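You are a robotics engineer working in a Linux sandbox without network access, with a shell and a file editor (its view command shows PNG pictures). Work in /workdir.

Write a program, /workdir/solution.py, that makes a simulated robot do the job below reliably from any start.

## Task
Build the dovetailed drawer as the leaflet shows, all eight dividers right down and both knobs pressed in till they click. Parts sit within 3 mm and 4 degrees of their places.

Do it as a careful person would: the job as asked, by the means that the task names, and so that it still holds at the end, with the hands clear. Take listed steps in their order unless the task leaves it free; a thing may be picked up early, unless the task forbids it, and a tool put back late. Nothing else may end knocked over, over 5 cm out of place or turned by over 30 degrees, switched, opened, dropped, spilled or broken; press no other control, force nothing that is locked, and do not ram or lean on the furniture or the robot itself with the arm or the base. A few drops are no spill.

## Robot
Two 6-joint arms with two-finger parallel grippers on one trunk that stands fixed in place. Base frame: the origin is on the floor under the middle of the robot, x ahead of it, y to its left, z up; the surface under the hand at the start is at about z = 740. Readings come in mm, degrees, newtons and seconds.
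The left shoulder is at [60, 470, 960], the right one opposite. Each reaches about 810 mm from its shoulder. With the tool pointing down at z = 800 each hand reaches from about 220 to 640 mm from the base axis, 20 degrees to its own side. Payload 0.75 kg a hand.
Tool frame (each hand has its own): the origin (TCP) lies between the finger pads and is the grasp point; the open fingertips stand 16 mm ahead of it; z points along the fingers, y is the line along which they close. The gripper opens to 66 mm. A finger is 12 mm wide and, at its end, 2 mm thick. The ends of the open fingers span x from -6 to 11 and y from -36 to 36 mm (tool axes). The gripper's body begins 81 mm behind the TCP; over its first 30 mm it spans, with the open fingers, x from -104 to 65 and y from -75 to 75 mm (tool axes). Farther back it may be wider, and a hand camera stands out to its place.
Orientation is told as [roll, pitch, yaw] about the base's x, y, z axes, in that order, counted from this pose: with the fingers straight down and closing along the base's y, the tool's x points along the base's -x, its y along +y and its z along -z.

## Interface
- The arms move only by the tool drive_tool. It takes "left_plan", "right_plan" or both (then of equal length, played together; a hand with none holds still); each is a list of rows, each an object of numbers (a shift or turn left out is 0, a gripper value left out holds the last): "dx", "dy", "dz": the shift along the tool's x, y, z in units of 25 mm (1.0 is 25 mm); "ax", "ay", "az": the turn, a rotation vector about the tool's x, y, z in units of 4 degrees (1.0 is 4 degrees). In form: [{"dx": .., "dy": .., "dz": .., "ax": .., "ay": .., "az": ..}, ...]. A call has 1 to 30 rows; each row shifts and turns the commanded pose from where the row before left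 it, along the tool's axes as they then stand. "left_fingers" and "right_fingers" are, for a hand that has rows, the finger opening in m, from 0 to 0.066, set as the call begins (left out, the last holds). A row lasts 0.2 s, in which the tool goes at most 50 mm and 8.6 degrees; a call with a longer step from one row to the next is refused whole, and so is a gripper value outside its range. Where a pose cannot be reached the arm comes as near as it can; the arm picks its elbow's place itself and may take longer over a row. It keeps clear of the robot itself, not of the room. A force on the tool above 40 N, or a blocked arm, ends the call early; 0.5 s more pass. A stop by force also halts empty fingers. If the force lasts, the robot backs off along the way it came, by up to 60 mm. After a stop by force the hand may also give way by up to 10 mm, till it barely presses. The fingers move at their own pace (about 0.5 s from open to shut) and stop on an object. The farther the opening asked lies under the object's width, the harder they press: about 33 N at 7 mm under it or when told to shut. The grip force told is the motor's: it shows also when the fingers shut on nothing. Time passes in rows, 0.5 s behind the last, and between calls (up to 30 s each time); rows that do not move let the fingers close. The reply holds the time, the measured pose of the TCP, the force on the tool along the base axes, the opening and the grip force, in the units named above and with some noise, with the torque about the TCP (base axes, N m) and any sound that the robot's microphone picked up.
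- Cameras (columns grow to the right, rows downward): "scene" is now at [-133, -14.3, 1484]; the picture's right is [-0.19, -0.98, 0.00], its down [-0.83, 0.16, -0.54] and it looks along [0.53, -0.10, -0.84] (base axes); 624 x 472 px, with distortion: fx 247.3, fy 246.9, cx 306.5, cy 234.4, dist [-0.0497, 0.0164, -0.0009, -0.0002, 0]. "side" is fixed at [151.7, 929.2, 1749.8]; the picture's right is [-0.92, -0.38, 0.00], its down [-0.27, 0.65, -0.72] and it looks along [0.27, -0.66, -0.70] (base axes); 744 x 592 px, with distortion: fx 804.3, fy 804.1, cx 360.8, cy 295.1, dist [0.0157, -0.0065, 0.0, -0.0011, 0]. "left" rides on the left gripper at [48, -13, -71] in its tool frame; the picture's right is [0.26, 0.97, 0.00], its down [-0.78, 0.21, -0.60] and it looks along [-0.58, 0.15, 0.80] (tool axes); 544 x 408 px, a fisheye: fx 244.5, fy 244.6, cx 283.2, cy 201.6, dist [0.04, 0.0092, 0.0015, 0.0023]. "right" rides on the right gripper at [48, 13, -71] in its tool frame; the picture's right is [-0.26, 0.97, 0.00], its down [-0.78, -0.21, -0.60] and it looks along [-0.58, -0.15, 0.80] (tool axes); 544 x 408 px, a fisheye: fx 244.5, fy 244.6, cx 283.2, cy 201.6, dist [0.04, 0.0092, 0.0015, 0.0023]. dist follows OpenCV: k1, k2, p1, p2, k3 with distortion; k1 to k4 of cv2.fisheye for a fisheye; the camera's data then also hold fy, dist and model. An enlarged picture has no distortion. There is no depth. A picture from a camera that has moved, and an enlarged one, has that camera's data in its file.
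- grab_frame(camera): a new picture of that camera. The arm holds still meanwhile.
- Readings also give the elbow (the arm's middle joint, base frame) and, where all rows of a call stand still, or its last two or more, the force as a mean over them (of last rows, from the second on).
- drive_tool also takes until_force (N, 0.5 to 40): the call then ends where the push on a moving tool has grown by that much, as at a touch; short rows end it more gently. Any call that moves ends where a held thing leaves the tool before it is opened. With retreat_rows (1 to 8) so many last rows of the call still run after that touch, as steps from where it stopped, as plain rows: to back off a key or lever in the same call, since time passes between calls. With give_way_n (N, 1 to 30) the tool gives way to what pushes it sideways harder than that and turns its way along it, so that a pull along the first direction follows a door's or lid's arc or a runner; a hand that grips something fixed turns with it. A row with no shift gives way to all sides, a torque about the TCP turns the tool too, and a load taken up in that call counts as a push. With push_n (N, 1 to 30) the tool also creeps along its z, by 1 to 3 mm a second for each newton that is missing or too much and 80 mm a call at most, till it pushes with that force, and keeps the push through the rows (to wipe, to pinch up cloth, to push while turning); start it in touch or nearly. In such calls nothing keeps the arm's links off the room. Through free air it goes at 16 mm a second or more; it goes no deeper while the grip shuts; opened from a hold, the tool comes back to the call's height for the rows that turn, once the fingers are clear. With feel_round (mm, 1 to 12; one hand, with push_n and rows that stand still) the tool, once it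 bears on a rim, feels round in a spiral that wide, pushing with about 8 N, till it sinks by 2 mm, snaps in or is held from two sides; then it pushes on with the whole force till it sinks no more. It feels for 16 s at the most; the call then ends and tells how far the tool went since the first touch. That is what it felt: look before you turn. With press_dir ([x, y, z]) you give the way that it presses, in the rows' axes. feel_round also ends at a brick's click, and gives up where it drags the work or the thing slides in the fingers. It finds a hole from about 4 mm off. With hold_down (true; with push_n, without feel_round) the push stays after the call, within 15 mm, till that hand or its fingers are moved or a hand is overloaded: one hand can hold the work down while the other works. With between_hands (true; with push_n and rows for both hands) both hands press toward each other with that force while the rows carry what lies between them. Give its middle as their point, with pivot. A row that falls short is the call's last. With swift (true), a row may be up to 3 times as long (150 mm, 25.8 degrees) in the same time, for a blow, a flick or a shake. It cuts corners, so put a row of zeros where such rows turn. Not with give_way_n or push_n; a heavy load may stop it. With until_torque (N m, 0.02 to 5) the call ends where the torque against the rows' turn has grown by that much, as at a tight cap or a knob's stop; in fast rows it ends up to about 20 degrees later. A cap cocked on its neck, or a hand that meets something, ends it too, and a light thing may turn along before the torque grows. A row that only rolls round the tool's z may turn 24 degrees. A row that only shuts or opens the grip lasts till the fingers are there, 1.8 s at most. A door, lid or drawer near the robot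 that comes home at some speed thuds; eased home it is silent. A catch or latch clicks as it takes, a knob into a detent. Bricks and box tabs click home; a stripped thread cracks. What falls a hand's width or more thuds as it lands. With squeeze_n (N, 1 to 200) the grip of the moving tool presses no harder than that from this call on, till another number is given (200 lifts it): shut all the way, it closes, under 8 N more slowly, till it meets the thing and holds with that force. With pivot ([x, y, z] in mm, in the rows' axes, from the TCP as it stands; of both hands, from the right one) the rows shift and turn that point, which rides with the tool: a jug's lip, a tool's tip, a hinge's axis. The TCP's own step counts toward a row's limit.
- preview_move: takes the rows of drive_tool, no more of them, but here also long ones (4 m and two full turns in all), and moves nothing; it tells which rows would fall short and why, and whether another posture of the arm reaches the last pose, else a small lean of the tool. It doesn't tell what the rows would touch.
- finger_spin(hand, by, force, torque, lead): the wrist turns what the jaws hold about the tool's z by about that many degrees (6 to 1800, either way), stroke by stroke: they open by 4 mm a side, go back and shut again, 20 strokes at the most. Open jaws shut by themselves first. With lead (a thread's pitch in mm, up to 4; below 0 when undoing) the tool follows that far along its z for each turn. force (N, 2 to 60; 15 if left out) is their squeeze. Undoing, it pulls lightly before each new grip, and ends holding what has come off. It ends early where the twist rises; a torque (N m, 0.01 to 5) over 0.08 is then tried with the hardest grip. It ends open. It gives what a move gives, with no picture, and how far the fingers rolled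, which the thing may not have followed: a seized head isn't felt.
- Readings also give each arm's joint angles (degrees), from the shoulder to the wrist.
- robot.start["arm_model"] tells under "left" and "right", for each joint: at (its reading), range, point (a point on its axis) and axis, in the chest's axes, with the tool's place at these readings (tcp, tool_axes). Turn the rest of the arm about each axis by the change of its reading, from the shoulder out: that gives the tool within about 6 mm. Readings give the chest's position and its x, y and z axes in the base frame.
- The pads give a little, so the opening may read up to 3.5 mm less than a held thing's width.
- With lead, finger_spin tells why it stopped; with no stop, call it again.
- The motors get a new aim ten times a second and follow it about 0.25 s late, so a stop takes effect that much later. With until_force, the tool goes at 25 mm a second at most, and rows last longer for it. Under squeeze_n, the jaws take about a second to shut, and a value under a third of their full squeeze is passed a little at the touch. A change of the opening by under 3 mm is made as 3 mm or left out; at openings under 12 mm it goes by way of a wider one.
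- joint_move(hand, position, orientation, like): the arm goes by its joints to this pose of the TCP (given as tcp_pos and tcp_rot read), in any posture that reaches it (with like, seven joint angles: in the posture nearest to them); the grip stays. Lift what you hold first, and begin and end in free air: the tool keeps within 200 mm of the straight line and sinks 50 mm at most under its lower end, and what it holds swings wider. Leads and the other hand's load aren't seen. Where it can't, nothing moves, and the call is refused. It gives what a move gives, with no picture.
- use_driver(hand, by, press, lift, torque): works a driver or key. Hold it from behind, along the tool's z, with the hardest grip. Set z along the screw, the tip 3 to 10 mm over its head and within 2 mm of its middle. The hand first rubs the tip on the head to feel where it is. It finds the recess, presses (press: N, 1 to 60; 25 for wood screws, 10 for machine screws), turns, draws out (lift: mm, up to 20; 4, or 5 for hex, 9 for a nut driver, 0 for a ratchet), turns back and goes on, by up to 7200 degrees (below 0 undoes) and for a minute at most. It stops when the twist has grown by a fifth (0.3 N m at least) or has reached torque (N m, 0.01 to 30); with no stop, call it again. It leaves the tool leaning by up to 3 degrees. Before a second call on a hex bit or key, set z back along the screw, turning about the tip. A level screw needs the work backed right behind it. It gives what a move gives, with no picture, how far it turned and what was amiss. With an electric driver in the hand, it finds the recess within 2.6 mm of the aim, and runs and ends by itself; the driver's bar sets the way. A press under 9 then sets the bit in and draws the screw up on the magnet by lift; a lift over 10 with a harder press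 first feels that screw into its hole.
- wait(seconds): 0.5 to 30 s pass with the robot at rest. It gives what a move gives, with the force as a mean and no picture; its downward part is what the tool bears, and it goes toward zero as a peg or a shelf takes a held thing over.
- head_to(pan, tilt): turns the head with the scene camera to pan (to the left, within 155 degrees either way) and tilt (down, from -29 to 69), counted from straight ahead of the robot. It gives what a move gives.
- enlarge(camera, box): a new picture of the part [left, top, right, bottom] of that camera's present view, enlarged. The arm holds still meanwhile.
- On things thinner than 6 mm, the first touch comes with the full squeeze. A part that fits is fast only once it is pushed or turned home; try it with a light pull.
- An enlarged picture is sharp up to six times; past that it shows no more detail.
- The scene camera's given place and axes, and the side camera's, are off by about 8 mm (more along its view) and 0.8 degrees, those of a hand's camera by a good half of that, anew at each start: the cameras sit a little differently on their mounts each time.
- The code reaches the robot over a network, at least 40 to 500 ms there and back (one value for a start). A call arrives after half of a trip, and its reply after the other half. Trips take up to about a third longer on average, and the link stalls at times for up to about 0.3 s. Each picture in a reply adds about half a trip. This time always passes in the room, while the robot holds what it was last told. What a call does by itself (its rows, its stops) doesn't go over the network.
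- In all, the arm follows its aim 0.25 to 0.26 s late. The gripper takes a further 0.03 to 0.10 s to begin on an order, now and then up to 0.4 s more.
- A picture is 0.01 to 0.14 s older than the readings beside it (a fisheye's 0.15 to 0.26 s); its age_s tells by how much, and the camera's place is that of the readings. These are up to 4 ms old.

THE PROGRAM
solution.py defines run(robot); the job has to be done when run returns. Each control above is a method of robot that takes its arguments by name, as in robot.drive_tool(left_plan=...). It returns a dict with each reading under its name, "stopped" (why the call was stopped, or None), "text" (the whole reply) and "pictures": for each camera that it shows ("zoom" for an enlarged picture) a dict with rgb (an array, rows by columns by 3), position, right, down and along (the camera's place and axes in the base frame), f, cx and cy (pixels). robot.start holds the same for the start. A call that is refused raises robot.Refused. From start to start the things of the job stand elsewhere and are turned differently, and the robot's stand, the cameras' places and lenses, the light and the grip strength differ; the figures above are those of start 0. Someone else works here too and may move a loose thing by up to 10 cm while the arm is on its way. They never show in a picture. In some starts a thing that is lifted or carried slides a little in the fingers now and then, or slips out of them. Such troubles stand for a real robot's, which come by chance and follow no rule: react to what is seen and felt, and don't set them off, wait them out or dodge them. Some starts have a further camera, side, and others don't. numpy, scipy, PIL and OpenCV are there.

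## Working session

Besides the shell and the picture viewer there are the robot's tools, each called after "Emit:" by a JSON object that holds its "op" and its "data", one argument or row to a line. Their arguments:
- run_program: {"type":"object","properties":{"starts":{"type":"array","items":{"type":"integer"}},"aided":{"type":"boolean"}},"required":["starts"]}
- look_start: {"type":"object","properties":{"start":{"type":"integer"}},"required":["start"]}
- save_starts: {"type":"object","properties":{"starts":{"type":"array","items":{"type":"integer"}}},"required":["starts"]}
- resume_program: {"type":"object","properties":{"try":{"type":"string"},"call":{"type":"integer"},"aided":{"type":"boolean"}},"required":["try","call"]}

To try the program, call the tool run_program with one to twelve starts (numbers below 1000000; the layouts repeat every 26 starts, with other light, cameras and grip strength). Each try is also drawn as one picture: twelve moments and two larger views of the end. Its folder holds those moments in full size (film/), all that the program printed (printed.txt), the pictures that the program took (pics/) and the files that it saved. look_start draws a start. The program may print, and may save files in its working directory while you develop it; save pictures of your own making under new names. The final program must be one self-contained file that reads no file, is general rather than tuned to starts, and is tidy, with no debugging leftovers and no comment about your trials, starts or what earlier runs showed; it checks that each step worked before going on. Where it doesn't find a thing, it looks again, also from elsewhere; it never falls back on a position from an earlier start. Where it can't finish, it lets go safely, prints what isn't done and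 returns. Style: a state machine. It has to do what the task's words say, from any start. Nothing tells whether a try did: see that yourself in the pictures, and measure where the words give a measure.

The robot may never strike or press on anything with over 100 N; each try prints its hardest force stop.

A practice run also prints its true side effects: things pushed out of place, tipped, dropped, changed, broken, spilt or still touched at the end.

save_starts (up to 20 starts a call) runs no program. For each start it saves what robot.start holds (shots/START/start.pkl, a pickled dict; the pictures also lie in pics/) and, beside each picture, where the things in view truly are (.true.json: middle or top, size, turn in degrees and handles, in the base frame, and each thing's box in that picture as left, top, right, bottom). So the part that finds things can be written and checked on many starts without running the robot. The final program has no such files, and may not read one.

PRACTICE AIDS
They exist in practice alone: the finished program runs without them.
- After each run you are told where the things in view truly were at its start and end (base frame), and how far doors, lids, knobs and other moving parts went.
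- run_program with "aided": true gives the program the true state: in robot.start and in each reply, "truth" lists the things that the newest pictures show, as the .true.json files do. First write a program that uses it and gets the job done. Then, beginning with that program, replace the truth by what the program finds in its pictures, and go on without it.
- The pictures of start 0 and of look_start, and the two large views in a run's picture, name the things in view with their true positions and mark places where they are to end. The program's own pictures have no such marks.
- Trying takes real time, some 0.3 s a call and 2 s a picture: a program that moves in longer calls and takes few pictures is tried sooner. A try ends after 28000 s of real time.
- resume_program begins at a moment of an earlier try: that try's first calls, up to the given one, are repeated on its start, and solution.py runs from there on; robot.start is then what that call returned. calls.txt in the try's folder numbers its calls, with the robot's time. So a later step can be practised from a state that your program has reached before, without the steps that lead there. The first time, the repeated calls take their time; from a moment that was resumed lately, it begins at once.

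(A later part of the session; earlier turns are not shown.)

View /workdir/pics/m.png

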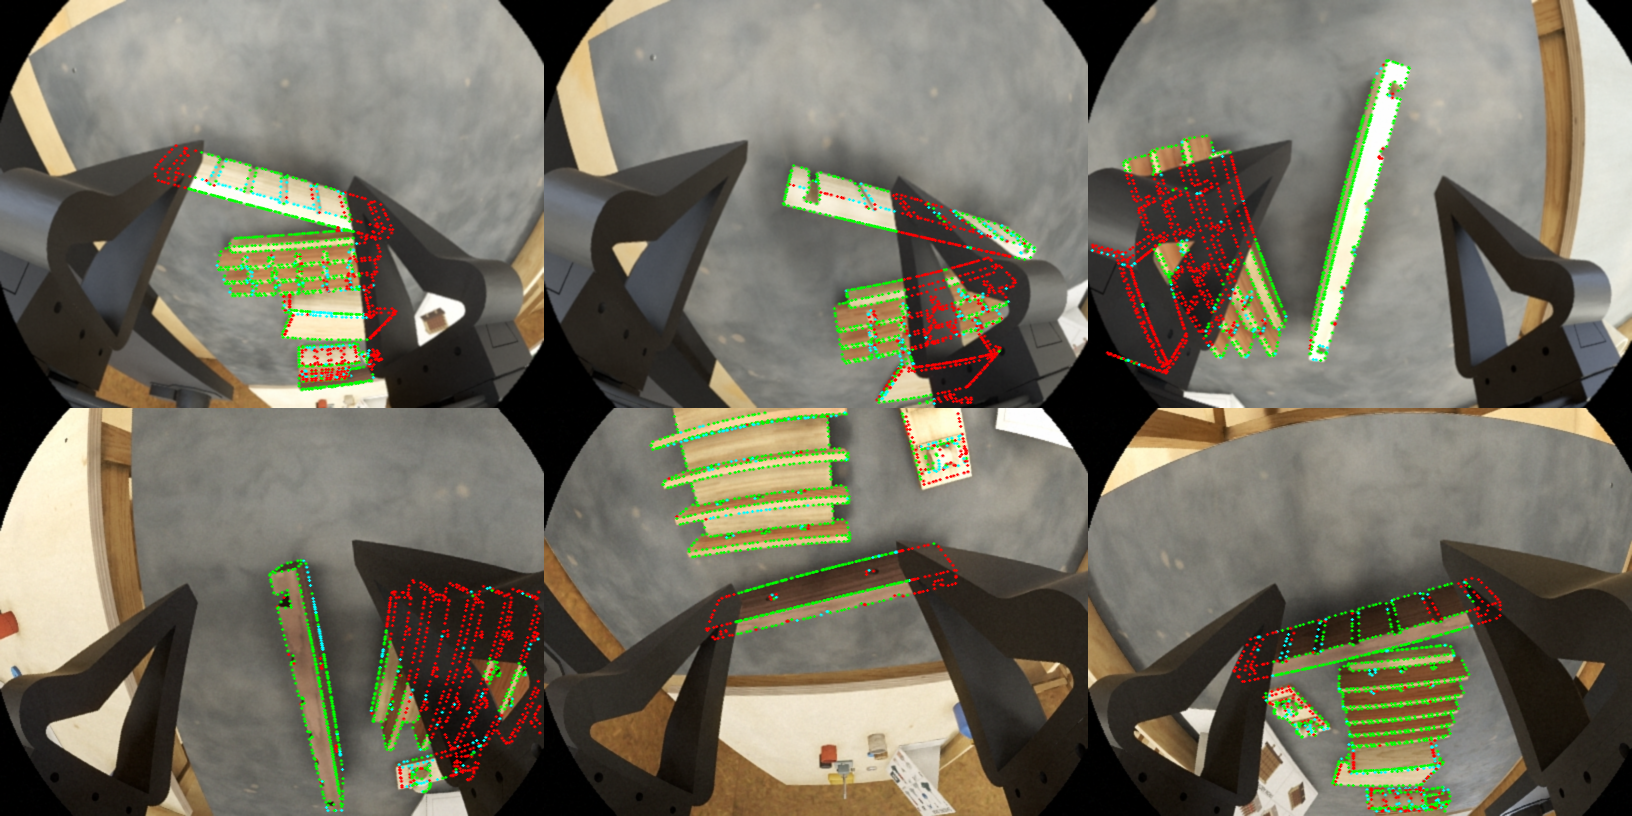

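```bash
cd /workdir; ls; ls dev; wc -l dev/*.py
```

```text
dev
pics
runs
shots
solution.py
start0
a_head.py
b_shapes.py
c_vision.py
e1.py
e2.py
e3.py
e4.py
e5.py
lib0.py
mont.py
off.py
off0.py
   73 dev/a_head.py
  168 dev/b_shapes.py
  294 dev/c_vision.py
   24 dev/e1.py
   41 dev/e2.py
   23 dev/e3.py
   24 dev/e4.py
   39 dev/e5.py
   86 dev/lib0.py
    9 dev/mont.py
   49 dev/off.py
    4 dev/off0.py
  834 total
```

```bash
cd /workdir/dev; cat a_head.py b_shapes.py
```

```text
"""Builds the dovetailed drawer of the leaflet with two arms.

Every part is a known solid. Its place is found by fitting the solid's edges to the pictures of the
head camera and the hand cameras; a held part is brought over its seat by looking at both together.
Lengths are in mm and angles in radians, unless a name says otherwise. Poses are 4 x 4 matrices.
"""
import cv2
import numpy as np
from scipy.spatial import ConvexHull
from scipy.spatial.transform import Rotation

DEG = np.pi / 180
EX, EY, EZ = np.eye(3)
TABLE = 740.0


# ---------------------------------------------------------------- poses

def turn(vector):
    """Rotation matrix of a rotation vector."""
    return cv2.Rodrigues(np.asarray(vector, float))[0]


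def turn_of(matrix):
    """Rotation vector of a rotation matrix (or of a pose)."""
    return Rotation.from_matrix(matrix[:3, :3]).as_rotvec()


def pose(place=(0, 0, 0), axes=np.eye(3)):
    out = np.eye(4)
    out[:3, :3], out[:3, 3] = axes, place
    return out


def flat(x, y, z, yaw=0.0):
    return pose((x, y, z), turn(EZ * yaw))


def about(point, vector):
    """The motion that turns by a rotation vector about a point."""
    axes = turn(vector)
    return pose(point - axes @ point, axes)


def inverse(T):
    return pose(-T[:3, :3].T @ T[:3, 3], T[:3, :3].T)


def carry(T, points):
    return np.asarray(points, float) @ T[:3, :3].T + T[:3, 3]


def yaw_of(T):
    return np.arctan2(T[1, 0], T[0, 0])


def wrap(angle, period=2 * np.pi):
    return (angle + period / 2) % period - period / 2


def unit(v):
    return v / (np.linalg.norm(v, axis=-1, keepdims=True) + 1e-12)


def between(A, B, share):
    """The pose that lies this share of the way from A to B."""
    return pose(A[:3, 3] + share * (B[:3, 3] - A[:3, 3]),
                turn(share * turn_of(B[:3, :3] @ A[:3, :3].T)) @ A[:3, :3])


def apart(A, B):
    """Distance and angle between two poses."""
    return np.linalg.norm(A[:3, 3] - B[:3, 3]), np.linalg.norm(turn_of(A[:3, :3] @ B[:3, :3].T))


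# ---------------------------------------------------------------- solids

class Solid:
    """A union of convex pieces, with points spread along its outer edges."""

    STEP = 1.5

    def __init__(self, pieces, rings=(), edges=True):
        self.corners = [np.array(p, float) for p in pieces]
        hulls = [ConvexHull(c) for c in self.corners]
        planes = [h.equations[np.unique(h.equations.round(4), axis=0, return_index=True)[1]] for h in hulls]
        self.planes = np.vstack(planes)
        self.first = np.cumsum([0] + [len(p) for p in planes[:-1]])
        cloud = np.vstack(self.corners)
        self.low, self.high = cloud.min(0), cloud.max(0)
        if edges:
            rows = [self.true_edges(np.concatenate([self.edge_points(h) for h in hulls]))]
            rows += [self.ring_points(*ring) for ring in rings]
            self.point, self.along, self.normal1, self.normal2, self.into1, self.into2 = \
                np.concatenate(rows).transpose(1, 0, 2)
            self.rank = (np.arange(len(self.point)) * 0.618034) % 1

    def edge_points(self, hull):
        rows = []
        for i, simplex in enumerate(hull.simplices):
            for k, j in enumerate(hull.neighbors[i]):
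                n1, n2 = hull.equations[i, :3], hull.equations[j, :3]
                if j < i or n1 @ n2 > 0.9999:
                    continue
                a, b = hull.points[np.delete(simplex, k)]
                count = max(1, round(np.linalg.norm(b - a) / self.STEP))
                into1, into2 = -unit(n2 - n1 * (n1 @ n2)), -unit(n1 - n2 * (n1 @ n2))
                rows += [(a + (b - a) * (s + 0.5) / count, unit(b - a), n1, n2, into1, into2) for s in range(count)]
        return np.array(rows)

    def true_edges(self, rows):
        """Drops the points where another piece covers an edge or carries one of its faces on."""
        point, _, n1, n2, into1, into2 = rows.transpose(1, 0, 2)
        probes = [point - 0.3 * into1 - 0.02 * n1, point - 0.3 * into2 - 0.02 * n2, point + 0.2 * unit(n1 + n2)]
        return rows[np.all([self.depth(p) > 0 for p in probes], axis=0)]

    @staticmethod
    def ring_points(centre, normal, radius):
        """The rim of a round hole in a face."""
        angle = np.arange(24)[:, None] * np.pi / 12
        out = np.cos(angle) * EZ + np.sin(angle) * np.cross(normal, EZ)
        face = np.tile(normal, (24, 1))
        return np.stack([centre + radius * out, np.cross(face, out), face, face, out, -out], axis=1)

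    def depth(self, points):
        """About the distance of points from the solid; below 0 inside."""
        height = points @ self.planes[:, :3].T + self.planes[:, 3]
        return np.maximum.reduceat(height, self.first, axis=1).min(1)

    def first_hit(self, eye, points, grow=0.0):
        """Where the rays from the eye through the points enter the solid (1 is at the point)."""
        out = np.full(len(points), np.inf)
        rays = points - eye
        with np.errstate(divide="ignore", invalid="ignore"):
            a, b = (self.low - grow - 0.1 - eye) / rays, (self.high + grow + 0.1 - eye) / rays
            near = np.maximum(np.minimum(a, b).max(1), 0) < np.maximum(a, b).min(1)
            if near.any():
                slope = rays[near] @ self.planes[:, :3].T + 1e-12
                cut = (grow - self.planes[:, 3] - self.planes[:, :3] @ eye) / slope
                enter = np.maximum.reduceat(np.where(slope < 0, cut, -np.inf), self.first, axis=1)
                leave = np.minimum.reduceat(np.where(slope > 0, cut, np.inf), self.first, axis=1)
                out[near] = np.where((enter < leave) & (enter > 0), enter, np.inf).min(1)
        return out


def box(xs, ys, zs):
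    return [(x, y, z) for x in xs for y in ys for z in zs]


def spans(start, end, centres, width):
    """What is left of start..end between cuts of this width."""
    marks = [start] + [c + s * width / 2 for c in centres for s in (-1, 1)] + [end]
    return list(zip(marks[::2], marks[1::2]))


def mirrored(pieces):
    return pieces + [[(-x, y, z) for x, y, z in piece] for piece in pieces]


D = dict(side_at=121.0, shoulder=75.0, tail=84.0, neck=3.5, tip=6.0, taper=1.5, taper_h=4.0, groove_w=7.0, groove_d=3.0,
         long_pitch=37.5, short_pitch=38.33, hg_lo=4.5, hg_hi=11.5, hg_d=5.3, sock_d=9.4, sock_neck=3.9, sock_base=6.4,
         hole_x=55.0, hole_z=28.0, hole_r=4.5, body=115.0, tongue_lo=5.0, tongue_ch=1.0, notch_w=7.0, notch_z=19.0, ch=1.5,
         long_l=117.5, short_l=78.0, k_peg=10.0, k_pr=4.0, k_pch=1.5, k_fl=2.0, k_flr=11.8, k_n0=7.5, k_n1=11.0, k_nr=6.0,
         k_h0=18.0, k_h1=23.0, k_hr=11.8, k_end=27.0, k_er=8.0, tray_x=25.0, tray_y=55.0, tray_h=8.0, rail_y=11.5, rail_w=3.0, rail_h=4.0, rail_x=21.0,
         b_l=120.0, b_w=75.0, b_h=11.0, side_t=6.0, board_l=140.0, back_t=8.0, face_t=9.0, height=56.0, div_t=3.0, div_h=38.0)


def bottom_solid():
    d = D
    w = (-d['b_w'], d['b_w'])
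    tongue = box([d['body']], w, (d['tongue_lo'], d['b_h'])) + box([d['b_l']], w, (d['tongue_lo'] + d['tongue_ch'], d['b_h'] - d['tongue_ch']))
    return Solid([box((-d['body'], d['body']), w, (0, d['b_h']))] + mirrored([tongue]))


def side_solid():
    """Its grooves face +y."""
    d = D
    s, t, h = d['shoulder'], d['side_t'], d['height']
    pieces = [box((-s, s), (-t, t), (0, d['hg_lo'])), box((-s, s), (-t, t - d['hg_d']), (0, h)),
              box((-s, s), (-t, t - d['groove_d']), (d['hg_hi'], h))]
    pieces += [box(x, (-t, t), (d['hg_hi'], h)) for x in spans(-s, s, np.arange(-1, 2) * d['long_pitch'], d['groove_w'])]
    z = (0, h - d['taper_h'])
    n, p, k = d['neck'], d['tip'], d['taper']
    tail = box([s], (-n, n), z) + box([d['tail']], (-p, p), z) + box([s], (k - n, n - k), [h]) + box([d['tail'] - k], (k - p, p - k), [h])
    return Solid(pieces + mirrored([tail]))


def board_solid(t, rings=()):
    """The back or the face; its sockets face +y."""
    d = D
    l, z, at, floor = d['board_l'], (0, d['height']), d['side_at'], t - d['sock_d']
    inner = box([at - d['sock_neck']], [t], z) + box([at - d['sock_base']], [floor], z) + box([100], (floor, t), z)
    outer = box([at + d['sock_neck']], [t], z) + box([at + d['sock_base']], [floor], z) + box([l], (floor, t), z)
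    pieces = [box((-l, l), (-t, floor), z), box((-100, 100), (-t, t - d['groove_d']), z)]
    pieces += [box(x, (-t, t), z) for x in spans(-100, 100, np.arange(-2, 3) * d['short_pitch'], d['groove_w'])]
    return Solid(pieces + mirrored([inner, outer]), rings)


def divider_solid(half, notches, notched_on_top):
    d = D
    t, h, c = (-d['div_t'], d['div_t']), d['div_h'], d['ch']
    pieces = [box((-half, half), t, (c, d['notch_z'])) + box((c - half, half - c), t, [0])]
    pieces += [box((a, b), t, (d['notch_z'], h - c)) + box((a + c, b - c), t, [h]) for a, b in spans(-half, half, notches, d['notch_w'])]
    return Solid(pieces if notched_on_top else [[(x, y, h - z) for x, y, z in p] for p in pieces])


def holder_solid(half, width, count):
    pieces = [box((-half, half), (-width / 2, width / 2), (0, 8))]
    return Solid(pieces + [box((-half, half), y, (0, 18)) for y in spans(-width / 2, width / 2, (np.arange(count) - (count - 1) / 2) * 35, 7)])


def knob_solid():
    """Along x, the peg ahead; the origin is where the peg leaves the flange."""
    d = D
    parts = [[(d['k_peg'], d['k_pr'] - d['k_pch']), (d['k_peg'] - d['k_pch'], d['k_pr']), (0, d['k_pr'])],
             [(0, d['k_flr']), (-d['k_fl'], d['k_flr']), (-d['k_n0'], d['k_nr'])], [(-d['k_n0'], d['k_nr']), (-d['k_n1'], d['k_nr'])],
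             [(-d['k_n1'], d['k_nr']), (-d['k_h0'], d['k_hr']), (-d['k_h1'], d['k_hr']), (-d['k_end'], d['k_er'])]]
    angles = np.arange(24) * np.pi / 12
    return Solid([[(x, r * np.cos(a), r * np.sin(a)) for x, r in part for a in angles] for part in parts])


def tray_solid():
    d = D
    rails = [box((-d['rail_x'], d['rail_x']), (y - d['rail_w'] / 2, y + d['rail_w'] / 2), (d['tray_h'], d['tray_h'] + d['rail_h']))
             for y in (-30 - d['rail_y'], -30 + d['rail_y'], 30 - d['rail_y'], 30 + d['rail_y'])]
    return Solid([box((-d['tray_x'], d['tray_x']), (-d['tray_y'], d['tray_y']), (0, d['tray_h']))] + rails)


MAKE = dict(bottom=bottom_solid, side=side_solid, back=lambda: board_solid(D['back_t']),
            face=lambda: board_solid(D['face_t'], [(np.array([s * D['hole_x'], -D['face_t'], D['hole_z']]), -EY, D['hole_r']) for s in (-1, 1)]),
            long=lambda: divider_solid(D['long_l'], np.arange(-2, 3) * D['short_pitch'], True),
            short=lambda: divider_solid(D['short_l'], np.arange(-1, 2) * D['long_pitch'], False),
            narrow=lambda: holder_solid(100, 102, 3), wide=lambda: holder_solid(65, 172, 5), knob=knob_solid, tray=tray_solid)
SOLIDS = {k: f() for k, f in MAKE.items()}


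class Body:
    """A solid at a place."""

    def __init__(self, kind, T, solid=None):
        self.kind, self.T, self.solid = kind, T, solid or SOLIDS[kind]
```

```bash
cd /workdir/dev; cat c_vision.py off.py
```

```text
# ---------------------------------------------------------------- pictures

class Camera:
    """The place of a camera; pictures taken from one place share it."""

    def __init__(self, T):
        self.T = T


def camera_pose(picture):
    axes = np.array([picture["right"], picture["down"], picture["along"]]).T
    return pose(picture["position"], Rotation.from_matrix(axes).as_matrix())


class View:
    """One picture with its lens. Screens are bodies that may hide things, but are not looked for."""

    def __init__(self, picture, camera, screens=()):
        self.camera, self.screens = camera, list(screens)
        self.rgb = cv2.GaussianBlur(picture["rgb"].astype(np.float32), (0, 0), 0.6)
        self.height, self.width = self.rgb.shape[:2]
        self.focal = np.array([picture["f"], picture.get("fy", picture["f"])])
        self.centre = np.array([picture["cx"], picture["cy"]]) + PIXEL_SHIFT
        self.model, self.dist = picture.get("model"), picture.get("dist")
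        self.chamfer = None

    def pixels(self, points):
        """Columns and rows of base-frame points; far outside the picture for what the lens can't see."""
        x, y, z = carry(inverse(self.camera.T), points).T
        k = self.dist
        if self.model == "fisheye":
            radius = np.hypot(x, y) + 1e-9
            angle = np.arctan2(radius, z)
            seen = angle < 66 * DEG
            scale = angle * np.polyval([k[3], k[2], k[1], k[0], 1], angle ** 2) / radius
            x, y = x * scale, y * scale
        else:
            seen = np.hypot(x, y) < 2.5 * z
            x, y = x / np.where(seen, z, 1e3), y / np.where(seen, z, 1e3)
            if self.model == "radial":
                r2 = x * x + y * y
                gain = np.polyval([k[4], k[1], k[0], 1], r2)
                x, y = (x * gain + 2 * k[2] * x * y + k[3] * (r2 + 2 * x * x),
                        y * gain + k[2] * (r2 + 2 * y * y) + 2 * k[3] * x * y)
        return np.where(seen[:, None], np.c_[x, y] * self.focal + self.centre, -1e4)

    def slopes(self, points):
        """How the pixels move with the points: n x 2 x 3."""
        here = self.pixels(points)
        return np.stack([self.pixels(points + 0.01 * e) - here for e in np.eye(3)], axis=2).clip(-1, 1) * 100

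    def inside(self, uv, margin=0):
        return ((uv >= margin) & (uv < np.array([self.width, self.height]) - 1 - margin)).all(-1)

    def colours(self, uv):
        """The picture at pixels given as rows x columns x 2."""
        uv = uv.astype(np.float32)
        return cv2.remap(self.rgb, uv[..., 0], uv[..., 1], cv2.INTER_LINEAR, borderMode=cv2.BORDER_REPLICATE)

    def edge_distances(self):
        """Pixels to the nearest edge, by its sort (outline, lit crease) and by the way that it faces."""
        if self.chamfer is None:
            smooth = cv2.GaussianBlur(self.rgb, (0, 0), 0.7)
            maps = []
            for feature, least in ((woodness(smooth), 0.03), (np.log(smooth.sum(2) + 60), 0.025)):
                gx, gy = (cv2.Sobel(feature, cv2.CV_32F, i, 1 - i) * 125 for i in (1, 0))
                found = cv2.Canny(gx.astype(np.int16), gy.astype(np.int16), least * 700, least * 1000, L2gradient=True) > 0
                facing = np.arctan2(-gy[found], -gx[found])
                for k in range(FACINGS):
                    blank = np.ones(found.shape, np.uint8)
                    blank[found] = np.abs(wrap(facing - k * 2 * np.pi / FACINGS)) > 22 * DEG
                    distance = cv2.distanceTransform(blank, cv2.DIST_L2, 3)
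                    distance[[0, -1]] = distance[:, [0, -1]] = 255
                    maps.append(np.minimum(distance, 255).astype(np.uint8))
            self.chamfer = np.array(maps)
        return self.chamfer

    def hits(self, bodies, points, grow=0.0):
        eye = self.camera.T[:3, 3]
        out = np.full(len(points), np.inf)
        for body in bodies:
            back = inverse(body.T)
            out = np.minimum(out, body.solid.first_hit(carry(back, eye), carry(back, points), grow))
        return out


PIXEL_SHIFT = -0.5
FACINGS = 16


def woodness(rgb):
    """Higher on every wood, pale or dark, than on the grey table and the robot."""
    rgb = rgb + 15
    return np.log(rgb[..., 0] / rgb[..., 2]) + 0.3 * np.log(rgb.sum(-1))


class Edges:
    """The points of a body's edges that a view should show, and the edges that it shows near them."""

    OUTLINE, LIT, OTHER = range(3)

    def __init__(self, view, body, others, spacing):
        self.view, self.body = view, body
        solid, axes, eye = body.solid, body.T[:3, :3], view.camera.T[:3, 3]
        sight = unit(carry(inverse(body.T), eye) - solid.point)
        facing1, facing2 = (sight * solid.normal1).sum(1), (sight * solid.normal2).sum(1)
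        bend = (solid.normal1 * solid.normal2).sum(1)
        outline = np.minimum(facing1, facing2) < 0
        keep = (np.maximum(facing1, facing2) > 0) & (outline | (bend < 0.85) | (bend > 0.9999))
        points = carry(body.T, solid.point)
        uv = view.pixels(points)
        step = view.pixels(points + solid.along @ axes.T * 0.01) - uv
        length = np.linalg.norm(step, axis=1) * 100 * solid.STEP
        index = np.flatnonzero(keep & view.inside(uv, 4) & (solid.rank * spacing < length) & (length < 100))
        bodies = [body] + [b for b in others if b is not body]
        reach = np.linalg.norm(points[index] - eye, axis=1)
        index = index[(view.hits(bodies, points[index], -0.1) > 1 - 0.5 / reach)
                      & (view.hits(view.screens, points[index]) > 1)]

        # The normal points away from the face that is seen (of an outline) or lit (of a crease).
        up1, up2 = solid.normal1[index] @ axes[2], solid.normal2[index] @ axes[2]
        outline = outline[index]
        first = np.where(outline, facing1[index] > facing2[index], up1 >= up2)
        into = np.where(first[:, None], solid.into1[index], solid.into2[index]) @ axes.T
        points, slopes = points[index], view.slopes(points[index])
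        normal = unit(step[index][:, ::-1] * (1, -1))
        normal *= -np.sign(np.einsum("ni,nij,nj->n", normal, slopes, into) + 1e-9)[:, None]
        across = np.einsum("ni,nij->nj", normal, slopes)
        beyond = points + across * 3 / ((across ** 2).sum(1, keepdims=True) + 1e-9)
        clear = np.isinf(view.hits(bodies, beyond))
        lit = ~outline & ((np.abs(up1 - up2) > 0.5) | (bend[index] > 0.9999))
        self.sort = np.where(outline & clear, self.OUTLINE, np.where(lit, self.LIT, self.OTHER))
        self.local, self.normal, self.origin = solid.point[index], normal, uv[index]
        self.scale = np.linalg.norm(across, axis=1)

    def __len__(self):
        return len(self.local)

    def points(self):
        return carry(self.body.T, self.local)

    def search(self, radius):
        """Finds the four clearest edges across each point, within so many pixels."""
        steps = np.arange(-radius - 2, radius + 3)
        line = self.origin[:, None] + steps[:, None] * self.normal[:, None]
        tangent = self.normal[:, None, ::-1] * (1, -1)
        rgb = sum(self.view.colours(line + k * tangent) for k in (-1.5, 0, 1.5)) / 3
        change = rgb[:, :-2] - rgb[:, 2:]
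        size = np.linalg.norm(change, axis=2)
        level = np.linalg.norm(rgb[:, 1:-1], axis=2) + 60
        wood, light = woodness(rgb), rgb.sum(2)
        agree = np.select([self.sort[:, None] == self.OUTLINE, self.sort[:, None] == self.LIT],
                          [wood[:, :-4] > wood[:, 4:], light[:, :-4] > light[:, 4:]], True)
        before, here, after = size[:, :-2], size[:, 1:-1], size[:, 2:]
        contrast = here / level[:, 1:-1]
        strength = contrast ** 2 / (contrast ** 2 + 0.08 ** 2) * np.where(agree, 1, 0.1)
        strength *= (here >= before) & (here > after) & self.view.inside(line[:, 2:-2], 1)
        offset = steps[2:-2] + 0.5 * (before - after) / (before - 2 * here + after - 1e-6)
        best = np.argsort(-strength, axis=1)[:, :4]
        self.strength = np.take_along_axis(strength, best, 1)
        self.offset = np.where(self.strength > 0, np.take_along_axis(offset, best, 1), 1e3)

    def misses(self):
        """Pixels from each point to each of the edges found across it."""
        return self.offset - ((self.view.pixels(self.points()) - self.origin) * self.normal).sum(1)[:, None]

    def support(self, tolerance=1.0):
        """From 0 to 1 for each point: how well the picture bears it out."""
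        width = np.maximum(tolerance, 0.25 * self.scale)[:, None]
        return (self.strength * np.exp(-0.5 * (self.misses() / width) ** 2)).max(1)


class Fit:
    """Moves bodies and cameras, within given freedoms, till the bodies' edges lie on the pictures' edges."""

    def __init__(self, views, bodies, others=()):
        self.views, self.bodies = list(views), list(bodies)
        self.everything = self.bodies + [b for b in others if b not in self.bodies]
        self.groups, self.home, self.edges = [], {}, []
        self.sigma, self.value = np.zeros(0), np.zeros(0)

    def free(self, members, frame, shift=(0, 0, 0), turn_deg=(0, 0, 0)):
        """Lets the members move together along and about the frame's axes, by about so much."""
        sigma = np.r_[np.ones(3) * shift, np.ones(3) * turn_deg * DEG]
        used = np.flatnonzero(sigma)
        self.groups.append((list(members), frame.copy(), used, len(self.sigma) + np.arange(len(used))))
        self.sigma, self.value = np.r_[self.sigma, sigma[used]], np.r_[self.value, np.zeros(len(used))]
        for member in members:
            self.home.setdefault(member, member.T)
        return self

    def slide(self, members, shift, yaw_deg):
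        """Lets the members move together on the table."""
        frame = flat(*members[0].T[:3, 3], yaw_of(members[0].T))
        return self.free(members, frame, np.r_[np.ones(2) * shift, 0], (0, 0, yaw_deg))

    def apply(self, value):
        """Groups that were named first carry those named later."""
        self.value, self.frames = value, []
        moved = {member: np.eye(4) for member in self.home}
        for members, frame, used, columns in self.groups:
            twist = np.zeros(6)
            twist[used] = value[columns]
            motion = frame @ pose(twist[:3], turn(twist[3:])) @ inverse(frame)
            self.frames.append(moved[members[0]] @ frame @ pose(twist[:3]))
            for member in members:
                moved[member] = moved[member] @ motion
        for member, motion in moved.items():
            member.T = motion @ self.home[member]

    def motion(self, points, body, camera=None):
        """How points of the body move against the camera with each freedom: n x 3 x freedoms."""
        out = np.zeros((len(points), 3, len(self.sigma)))
        for (members, _, used, columns), frame in zip(self.groups, self.frames):
            sign = (body in members) - (camera in members)
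            if sign:
                for k, column in zip(used, columns):
                    axis = frame[:3, k % 3]
                    out[:, :, column] = sign * (axis if k < 3 else np.cross(axis, points - frame[:3, 3]))
        return out

    def gather(self, spacing):
        self.apply(self.value)
        found = [Edges(view, body, self.everything, spacing) for view in self.views for body in self.bodies]
        self.edges = [e for e in found if len(e)]
        return bool(self.edges)

    def pixel_motion(self, edges):
        points = edges.points()
        return edges.view.slopes(points) @ self.motion(points, edges.body, edges.view.camera)

    def seek(self, count=3000, tolerances=(10, 6, 4, 2.5)):
        """A coarse search over the whole of the freedoms, by a swarm of guesses."""
        if not self.gather(9):
            return self
        tables, stiffness = [], 0
        stride = 1 + sum(len(e) for e in self.edges) // 700
        for edges in self.edges:
            use = np.flatnonzero(edges.sort != Edges.OTHER)[::stride]
            layer = np.round(np.arctan2(edges.normal[use, 1], edges.normal[use, 0]) / (2 * np.pi) * FACINGS)
            J = (self.pixel_motion(edges)[use] * self.sigma).astype(np.float32)
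            tables.append((edges.view, layer.astype(int) % FACINGS + FACINGS * edges.sort[use], edges.origin[use], J))
            across = np.einsum("ni,nij->nj", edges.normal[use], J)
            stiffness = stiffness + across.T @ across
        total = max(1, sum(len(table[1]) for table in tables))
        dice, start = np.random.default_rng(0), self.value / self.sigma
        swarm = dice.normal(size=(count, len(start))) * dice.uniform(0.3, 1.5, (count, 1))
        swarm[0] = start
        for tolerance in tolerances:
            score = -0.003 * (swarm ** 2).sum(1) * total
            step = (swarm - start).astype(np.float32).T
            for view, layer, origin, J in tables:
                u = (origin[:, :1] + 0.5 + J[:, 0] @ step).clip(0, view.width - 1).astype(int)
                v = (origin[:, 1:] + 0.5 + J[:, 1] @ step).clip(0, view.height - 1).astype(int)
                worth = np.maximum(0, 1 - np.arange(256, dtype=np.float32) / tolerance)
                score += worth[view.edge_distances()[layer[:, None], v, u]].sum(0)
            best = swarm[np.argsort(-score)[:40]]
            spread = np.linalg.inv(2 * np.eye(len(start)) + stiffness / total / (0.4 * tolerance) ** 2)
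            noise = dice.normal(size=(count // 3, len(start))) @ np.linalg.cholesky(spread).T
            swarm = np.vstack([best, best[np.arange(len(noise)) % len(best)] + noise * dice.uniform(0.2, 1, (len(noise), 1))])
        self.apply(swarm[0] * self.sigma)
        return self

    def refine(self, widths=(6, 3, 1.5, 0.8)):
        """Pulls each point to the edges near it, with a reach (in pixels) that narrows step by step."""
        self.covariance = np.diag(self.sigma ** 2)
        for stage, width in enumerate(widths):
            if stage in (0, len(widths) - 2):
                if not self.gather(5):
                    return self
                for edges in self.edges:
                    edges.search(int(2.5 * width + 3))
            rows = [np.einsum("ni,nij->nj", e.normal, self.pixel_motion(e)) * self.sigma for e in self.edges]
            for _ in range(5):
                normal, pull = np.eye(len(self.sigma)), -self.value / self.sigma
                for edges, J in zip(self.edges, rows):
                    reach = np.maximum(width, 0.2 * edges.scale)
                    miss = edges.misses()
                    odds = edges.strength * np.exp(-0.5 * (miss / reach[:, None]) ** 2)
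                    odds /= odds.sum(1, keepdims=True) + 0.15
                    trust = np.where(edges.sort == Edges.OTHER, 0.15, 0.3) / reach ** 2
                    normal += (J.T * (trust * odds.sum(1))) @ J
                    pull += J.T @ (trust * (odds * miss).sum(1))
                self.apply(self.value + np.linalg.solve(normal, pull) * self.sigma)
            self.covariance = np.linalg.inv(normal) * np.outer(self.sigma, self.sigma)
        return self

    def support(self, body=None, view=None):
        """The share of the expected edge points that the pictures bear out, and their number."""
        parts = [e.support() for e in self.edges if body in (None, e.body) and view in (None, e.view)]
        scores = np.concatenate(parts) if parts else np.zeros(0)
        return scores.sum() / max(len(scores), 1), len(scores)
import pickle,json,glob,time,sys,os
for _f in sorted(glob.glob('/workdir/dev/[a-y]_*.py')): exec(compile(open(_f).read(),_f,'exec'))
np.set_printoptions(precision=2,suppress=True,linewidth=200,floatmode='fixed',sign=' ')
def load(path):
    p=pickle.load(open(path+'.pkl','rb')) if os.path.exists(path+'.pkl') else json.load(open(path+'.json'))
    p['rgb']=cv2.imread(path+'.png')[:,:,::-1].copy(); return p
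def start(n): return pickle.load(open(f'/workdir/shots/{n%26}/start.pkl','rb'))
def truth_things(n):
    th={}
    for f in glob.glob(f'/workdir/shots/{n%26}/pics/*.true.json'):
        for t in json.load(open(f))['things']: th[(t['name'],tuple(t['centre']))]=t
    return list(th.values())
def truth_bodies(n):
    out=[];L=[];S=[];K=[]
    for t in truth_things(n):
        x,y,_=t['centre'];a=t['yaw']*DEG;nm=t['name']
        if 'bottom' in nm: out.append(Body('bottom',flat(x,y,740,a)))
        elif 'side' in nm: out.append(Body('side',flat(x,y,740,a-np.pi/2)))
        elif 'back' in nm: out.append(Body('back',flat(x,y,740,a)))
        elif 'face' in nm: out.append(Body('face',flat(x,y,740,a)))
        elif 'long' in nm: L.append((x,y,a))
        elif 'short' in nm: S.append((x,y,a))
        elif 'knob' in nm: K.append((x,y,a))
    for G,h,k,n_ in((L,'narrow','long',3),(S,'wide','short',5)):
        G=np.array(G); c=G.mean(0); d=G[np.argmax(G[:,1])]-G[np.argmin(G[:,1])]; a=np.arctan2(-d[0],d[1])
        H=flat(c[0],c[1],740,a); out.append(Body(h,H))
        out+=[Body(k,H@pose((0,(i-(n_-1)/2)*35,8))) for i in range(n_)]
    c=np.mean(K,0); H=flat(c[0],c[1],740,c[2]+np.pi/2); out.append(Body('tray',H))
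    out+=[Body('knob',H@pose((8.5,s*30,19.7))) for s in(-1,1)]
    return out
def draw(view,fit=None,bodies=None,scale=1,crop=None):
    im=np.clip(view.rgb,0,255).astype(np.uint8)[:,:,::-1].copy()
    if scale!=1: im=cv2.resize(im,None,fx=scale,fy=scale,interpolation=cv2.INTER_CUBIC)
    if fit is not None: es=[e for e in fit.edges if e.view is view]
    else:
        es=[e for e in(Edges(view,b,bodies,4) for b in bodies) if len(e)]
        for e in es: e.search(4)
    for e in es:
        uv=(view.pixels(e.points())+.5)*scale-.5
        for (u,v),s in zip(uv,e.support()):
            cv2.circle(im,(int(u*16),int(v*16)),14,(0,255,0) if s>.5 else (255,255,0) if s>.2 else (0,0,255),-1,cv2.LINE_AA,4)
    return im
def montage(ims,cols,w=None,out='/workdir/pics/m.png'):
    if w: ims=[cv2.resize(i,None,fx=w/i.shape[1],fy=w/i.shape[1],interpolation=cv2.INTER_AREA) for i in ims]
    w=max(i.shape[1] for i in ims); rows=[]
    for k in range(0,len(ims),cols):
        r=ims[k:k+cols]; h=max(i.shape[0] for i in r)
        r=[cv2.copyMakeBorder(i,0,h-i.shape[0],0,w-i.shape[1],0) for i in r]+[np.zeros((h,w,3),np.uint8)]*(cols-len(r)); rows.append(np.hstack(r))
    cv2.imwrite(out,np.vstack(rows))
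```

```bash
cd /workdir/dev; cat lib0.py; cat /tmp/t2.py; ls /workdir/runs; ls /workdir/runs/010_start4 /workdir/runs/006_start0 /workdir/runs/005_start0
```

```text
import numpy as np, time, pickle, cv2
from scipy.spatial.transform import Rotation as Rot
R0=np.diag([-1.,1,-1])
def T_(R=None,p=None):
    T=np.eye(4)
    if R is not None: T[:3,:3]=R
    if p is not None: T[:3,3]=p
    return T
def rv(v): return Rot.from_rotvec(v).as_matrix()
def lg(R): return Rot.from_matrix(R).as_rotvec()
def inv(T): return T_(T[:3,:3].T,-T[:3,:3].T@T[:3,3])
def rpy(e): return Rot.from_euler("xyz",e,degrees=True).as_matrix()@R0
def torpy(R): return Rot.from_matrix(R@R0).as_euler("xyz",degrees=True)
def pose(r,h): return T_(rpy(r[h+"_tcp_rot"]),r[h+"_tcp_pos"])
def campose(p): return T_(np.array([p['right'],p['down'],p['along']]).T,p['position'])
class Arm:
    def __init__(s,robot,h):
        s.robot,s.h=robot,h
        r=robot.start
        m=r['arm_model'][h]; idx=[0,1,3,4,5,6]
        c=np.array([0,0,960.])
        s.q0=np.radians(np.array(m['at'])[idx]); s.pt=np.array(m['point'])[idx]+c; s.ax=np.array(m['axis'])[idx]
        s.ax/=np.linalg.norm(s.ax,axis=1)[:,None]
        s.rng=np.radians(np.array(m['range'])[idx])
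        s.T0=T_(Rot.from_matrix(np.array(m['tool_axes']).T).as_matrix(),np.array(m['tcp'])+c)
        s.r=r; s.cmd=pose(r,h)
        s.TC=inv(pose(r,h))@campose(r['pictures'][h])
    def fk(s,q,jac=False):
        T=np.eye(4); P=[];A=[]
        for i in range(6):
            P.append(T[:3,:3]@s.pt[i]+T[:3,3]); A.append(T[:3,:3]@s.ax[i])
            R=rv(s.ax[i]*(q[i]-s.q0[i])); T=T@T_(R,s.pt[i]-R@s.pt[i])
        T=T@s.T0
        if not jac: return T
        P=np.array(P);A=np.array(A)
        return T,np.vstack([np.cross(A,T[:3,3]-P).T,A.T])
    def ik(s,T,q):
        q=np.array(q,float)
        W=np.array([1,1,1,200,200,200.])
        for _ in range(60):
            F,J=s.fk(q,True)
            e=np.r_[T[:3,3]-F[:3,3],lg(T[:3,:3]@F[:3,:3].T)]*W
            if np.linalg.norm(e)<1e-3: break
            J=J*W[:,None]
            d=np.linalg.solve(J.T@J+np.eye(6)*4,J.T@e)
            q=np.clip(q+d*min(1,0.3/max(1e-9,np.abs(d).max())),s.rng[:,0],s.rng[:,1])
        return q,np.linalg.norm(e)
    def qread(s,r=None):
        r=r or s.r
        return s.ik(pose(r,s.h),np.radians(np.array(r[s.h+'_joint angles'])[[0,1,3,4,5,6]]))[0]
    def rows(s,Ts):
        out=[];c=s.cmd
        for T in Ts:
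            D=inv(c)@T; w=np.degrees(lg(D[:3,:3]))/4; d=D[:3,3]/25
            out.append(dict(dx=float(d[0]),dy=float(d[1]),dz=float(d[2]),ax=float(w[0]),ay=float(w[1]),az=float(w[2]))); c=T
        return out
    def play(s,Ts,fingers=None,**k):
        for i in range(0,len(Ts),30):
            kw={s.h+'_plan':s.rows(Ts[i:i+30])}
            if fingers is not None: kw[s.h+'_fingers']=fingers/1000
            s.r=s.robot.drive_tool(**kw,**k); s.cmd=Ts[i:i+30][-1]
            if s.r['stopped']: print('STOP',s.r['stopped']); s.cmd=pose(s.r,s.h); break
        return s.r
    def line(s,T,step=30,deg=7,hold=0,**k):
        d=T[:3,3]-s.cmd[:3,3]; w=lg(T[:3,:3]@s.cmd[:3,:3].T)
        n=int(max(1,np.ceil(np.linalg.norm(d)/step),np.ceil(np.degrees(np.linalg.norm(w))/deg)))
        return s.play([T_(rv(w*i/n)@s.cmd[:3,:3],s.cmd[:3,3]+d*i/n) for i in range(1,n+1)]+[T]*hold,**k)
    def jm(s,T):
        s.r=s.robot.joint_move(hand=s.h,position=[float(v) for v in T[:3,3]],orientation=[float(v) for v in torpy(T[:3,:3])]); s.cmd=T.copy()
        return s.r
    def now(s): return pose(s.r,s.h)
def tool(p,yaw=0,pitch=0,roll=0): return T_(rpy([roll,pitch,yaw]),p)
def proj(p,X):
    X=np.atleast_2d(X); T=campose(p); c=(X-T[:3,3])@T[:3,:3]
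    f,fy=p['f'],p.get('fy',p['f']); m=p.get('model')
    if m=='fisheye':
        r=np.hypot(c[:,0],c[:,1])+1e-9; th=np.arctan2(r,c[:,2]); k=p['dist']; t2=th*th
        s=th*(1+t2*(k[0]+t2*(k[1]+t2*(k[2]+t2*k[3]))))/r; x,y=c[:,0]*s,c[:,1]*s
    else:
        x,y=c[:,0]/c[:,2],c[:,1]/c[:,2]
        if m=='radial':
            k=p['dist']; r2=x*x+y*y; g=1+r2*(k[0]+r2*(k[1]+r2*k[4]))
            x,y=x*g+2*k[2]*x*y+k[3]*(r2+2*x*x),y*g+k[2]*(r2+2*y*y)+2*k[3]*x*y
    return np.c_[f*x+p['cx'],fy*y+p['cy']]
def save(name,p):
    cv2.imwrite(name+'.png',p['rgb'][:,:,::-1]); pickle.dump({k:v for k,v in p.items() if k!='rgb'},open(name+'.pkl','wb'))
exec(open('/workdir/dev/off.py').read())
out={}
ims=[]
for run,n in(('006_start0',0),('010_start4',4)):
    B=truth_bodies(n)
    for f in sorted(glob.glob(f'runs/{run}/*.pkl')):
        nm=f[:-4]; p=load(nm)
        if p.get('model')!='fisheye' or 'fing' in nm: continue
        cam=Camera(camera_pose(p)); T0=cam.T.copy(); v=View(p,cam); t=time.time()
        F=Fit([v],B).free([cam],pose(p['tcp'][:3,3]),6,3).seek(); t1=time.time()-t; F.refine((4,2.5,1.5,.8))
        Dm=cam.T@inverse(T0)
        print(nm.split('/')[-1].ljust(12),'%.2f %.2f'%(t1,time.time()-t),'tcp shift',carry(Dm,p['tcp'][:3,3])-p['tcp'][:3,3],'rot',turn_of(Dm)/DEG,'%.2f %d'%F.support())
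        out[nm]=cam.T; ims.append(draw(v,F))
pickle.dump(out,open('/tmp/cams.pkl','wb'))
montage(ims[:6],3)
003_start0
004_start0
005_start0
006_start0
007_start0
008_start0
009_start0
010_start4
/workdir/runs/005_start0:
c_back.pkl
c_back.png
c_bottom.pkl
c_bottom.png
c_face.pkl
c_face.png
calls.txt
film
film.png
leafA.pkl
leafA.png
leafB.pkl
leafB.png
leafC.pkl
leafC.png
leafD.pkl
leafD.png
pics
printed.txt
s_back1.pkl
s_back1.png
s_face.pkl
s_face.png
s_knobs.pkl
s_knobs.png
s_long.pkl
s_long.png
s_short.pkl
s_short.png
s_sideL.pkl
s_sideL.png
s_sideR.pkl
s_sideR.png
scene.pkl
scene.png
side.pkl
side.png
solution.py

/workdir/runs/006_start0:
back_all.pkl
back_all.png
back_all_z2.pkl
back_all_z2.png
back_end.pkl
back_end.png
back_end_z2.pkl
back_end_z2.png
back_end_z6.pkl
back_end_z6.png
back_top.pkl
back_top.png
back_top_z3.pkl
back_top_z3.png
calls.txt
face_end.pkl
face_end.png
face_end_z3.pkl
face_end_z3.png
face_end_z6.pkl
face_end_z6.png
face_front.pkl
face_front.png
face_front_z2.pkl
face_front_z2.png
face_in.pkl
face_in.png
face_in_z2.pkl
face_in_z2.png
film
film.png
long_all.pkl
long_all.png
long_all_z2.pkl
long_all_z2.png
long_all_z5.pkl
long_all_z5.png
pics
printed.txt
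short_all.pkl
short_all.png
short_all_z2.pkl
short_all_z2.png
side_end.pkl
side_end.png
side_end_z3.pkl
side_end_z3.png
side_end_z6.pkl
side_end_z6.png
solution.py

/workdir/runs/010_start4:
bot_a.pkl
bot_a.png
bot_a_z3.pkl
bot_a_z3.png
bot_a_z6.pkl
bot_a_z6.png
bot_b.pkl
bot_b.png
bot_b_z3.pkl
bot_b_z3.png
bot_b_z6.pkl
bot_b_z6.png
calls.txt
film
film.png
fing0.pkl
fing0.png
fing16.pkl
fing16.png
fing6.pkl
fing6.png
grip_scene.pkl
grip_scene.png
grip_side.pkl
grip_side.png
knob_a.pkl
knob_a.png
knob_a_z2.pkl
knob_a_z2.png
knob_b.pkl
knob_b.png
knob_b_z2.pkl
knob_b_z2.png
knob_b_z6.pkl
knob_b_z6.png
pics
printed.txt
short_a.pkl
short_a.png
short_a_z2.pkl
short_a_z2.png
short_b.pkl
short_b.png
short_b_z3.pkl
short_b_z3.png
short_b_z6.pkl
short_b_z6.png
sideL_in.pkl
sideL_in.png
sideL_in_z2.pkl
sideL_in_z2.png
sideR_end.pkl
sideR_end.png
sideR_end_z3.pkl
sideR_end_z3.png
sideR_end_z6.pkl
sideR_end_z6.png
sideR_in2.pkl
sideR_in2.png
sideR_in2_z2.pkl
sideR_in2_z2.png
solution.py
```

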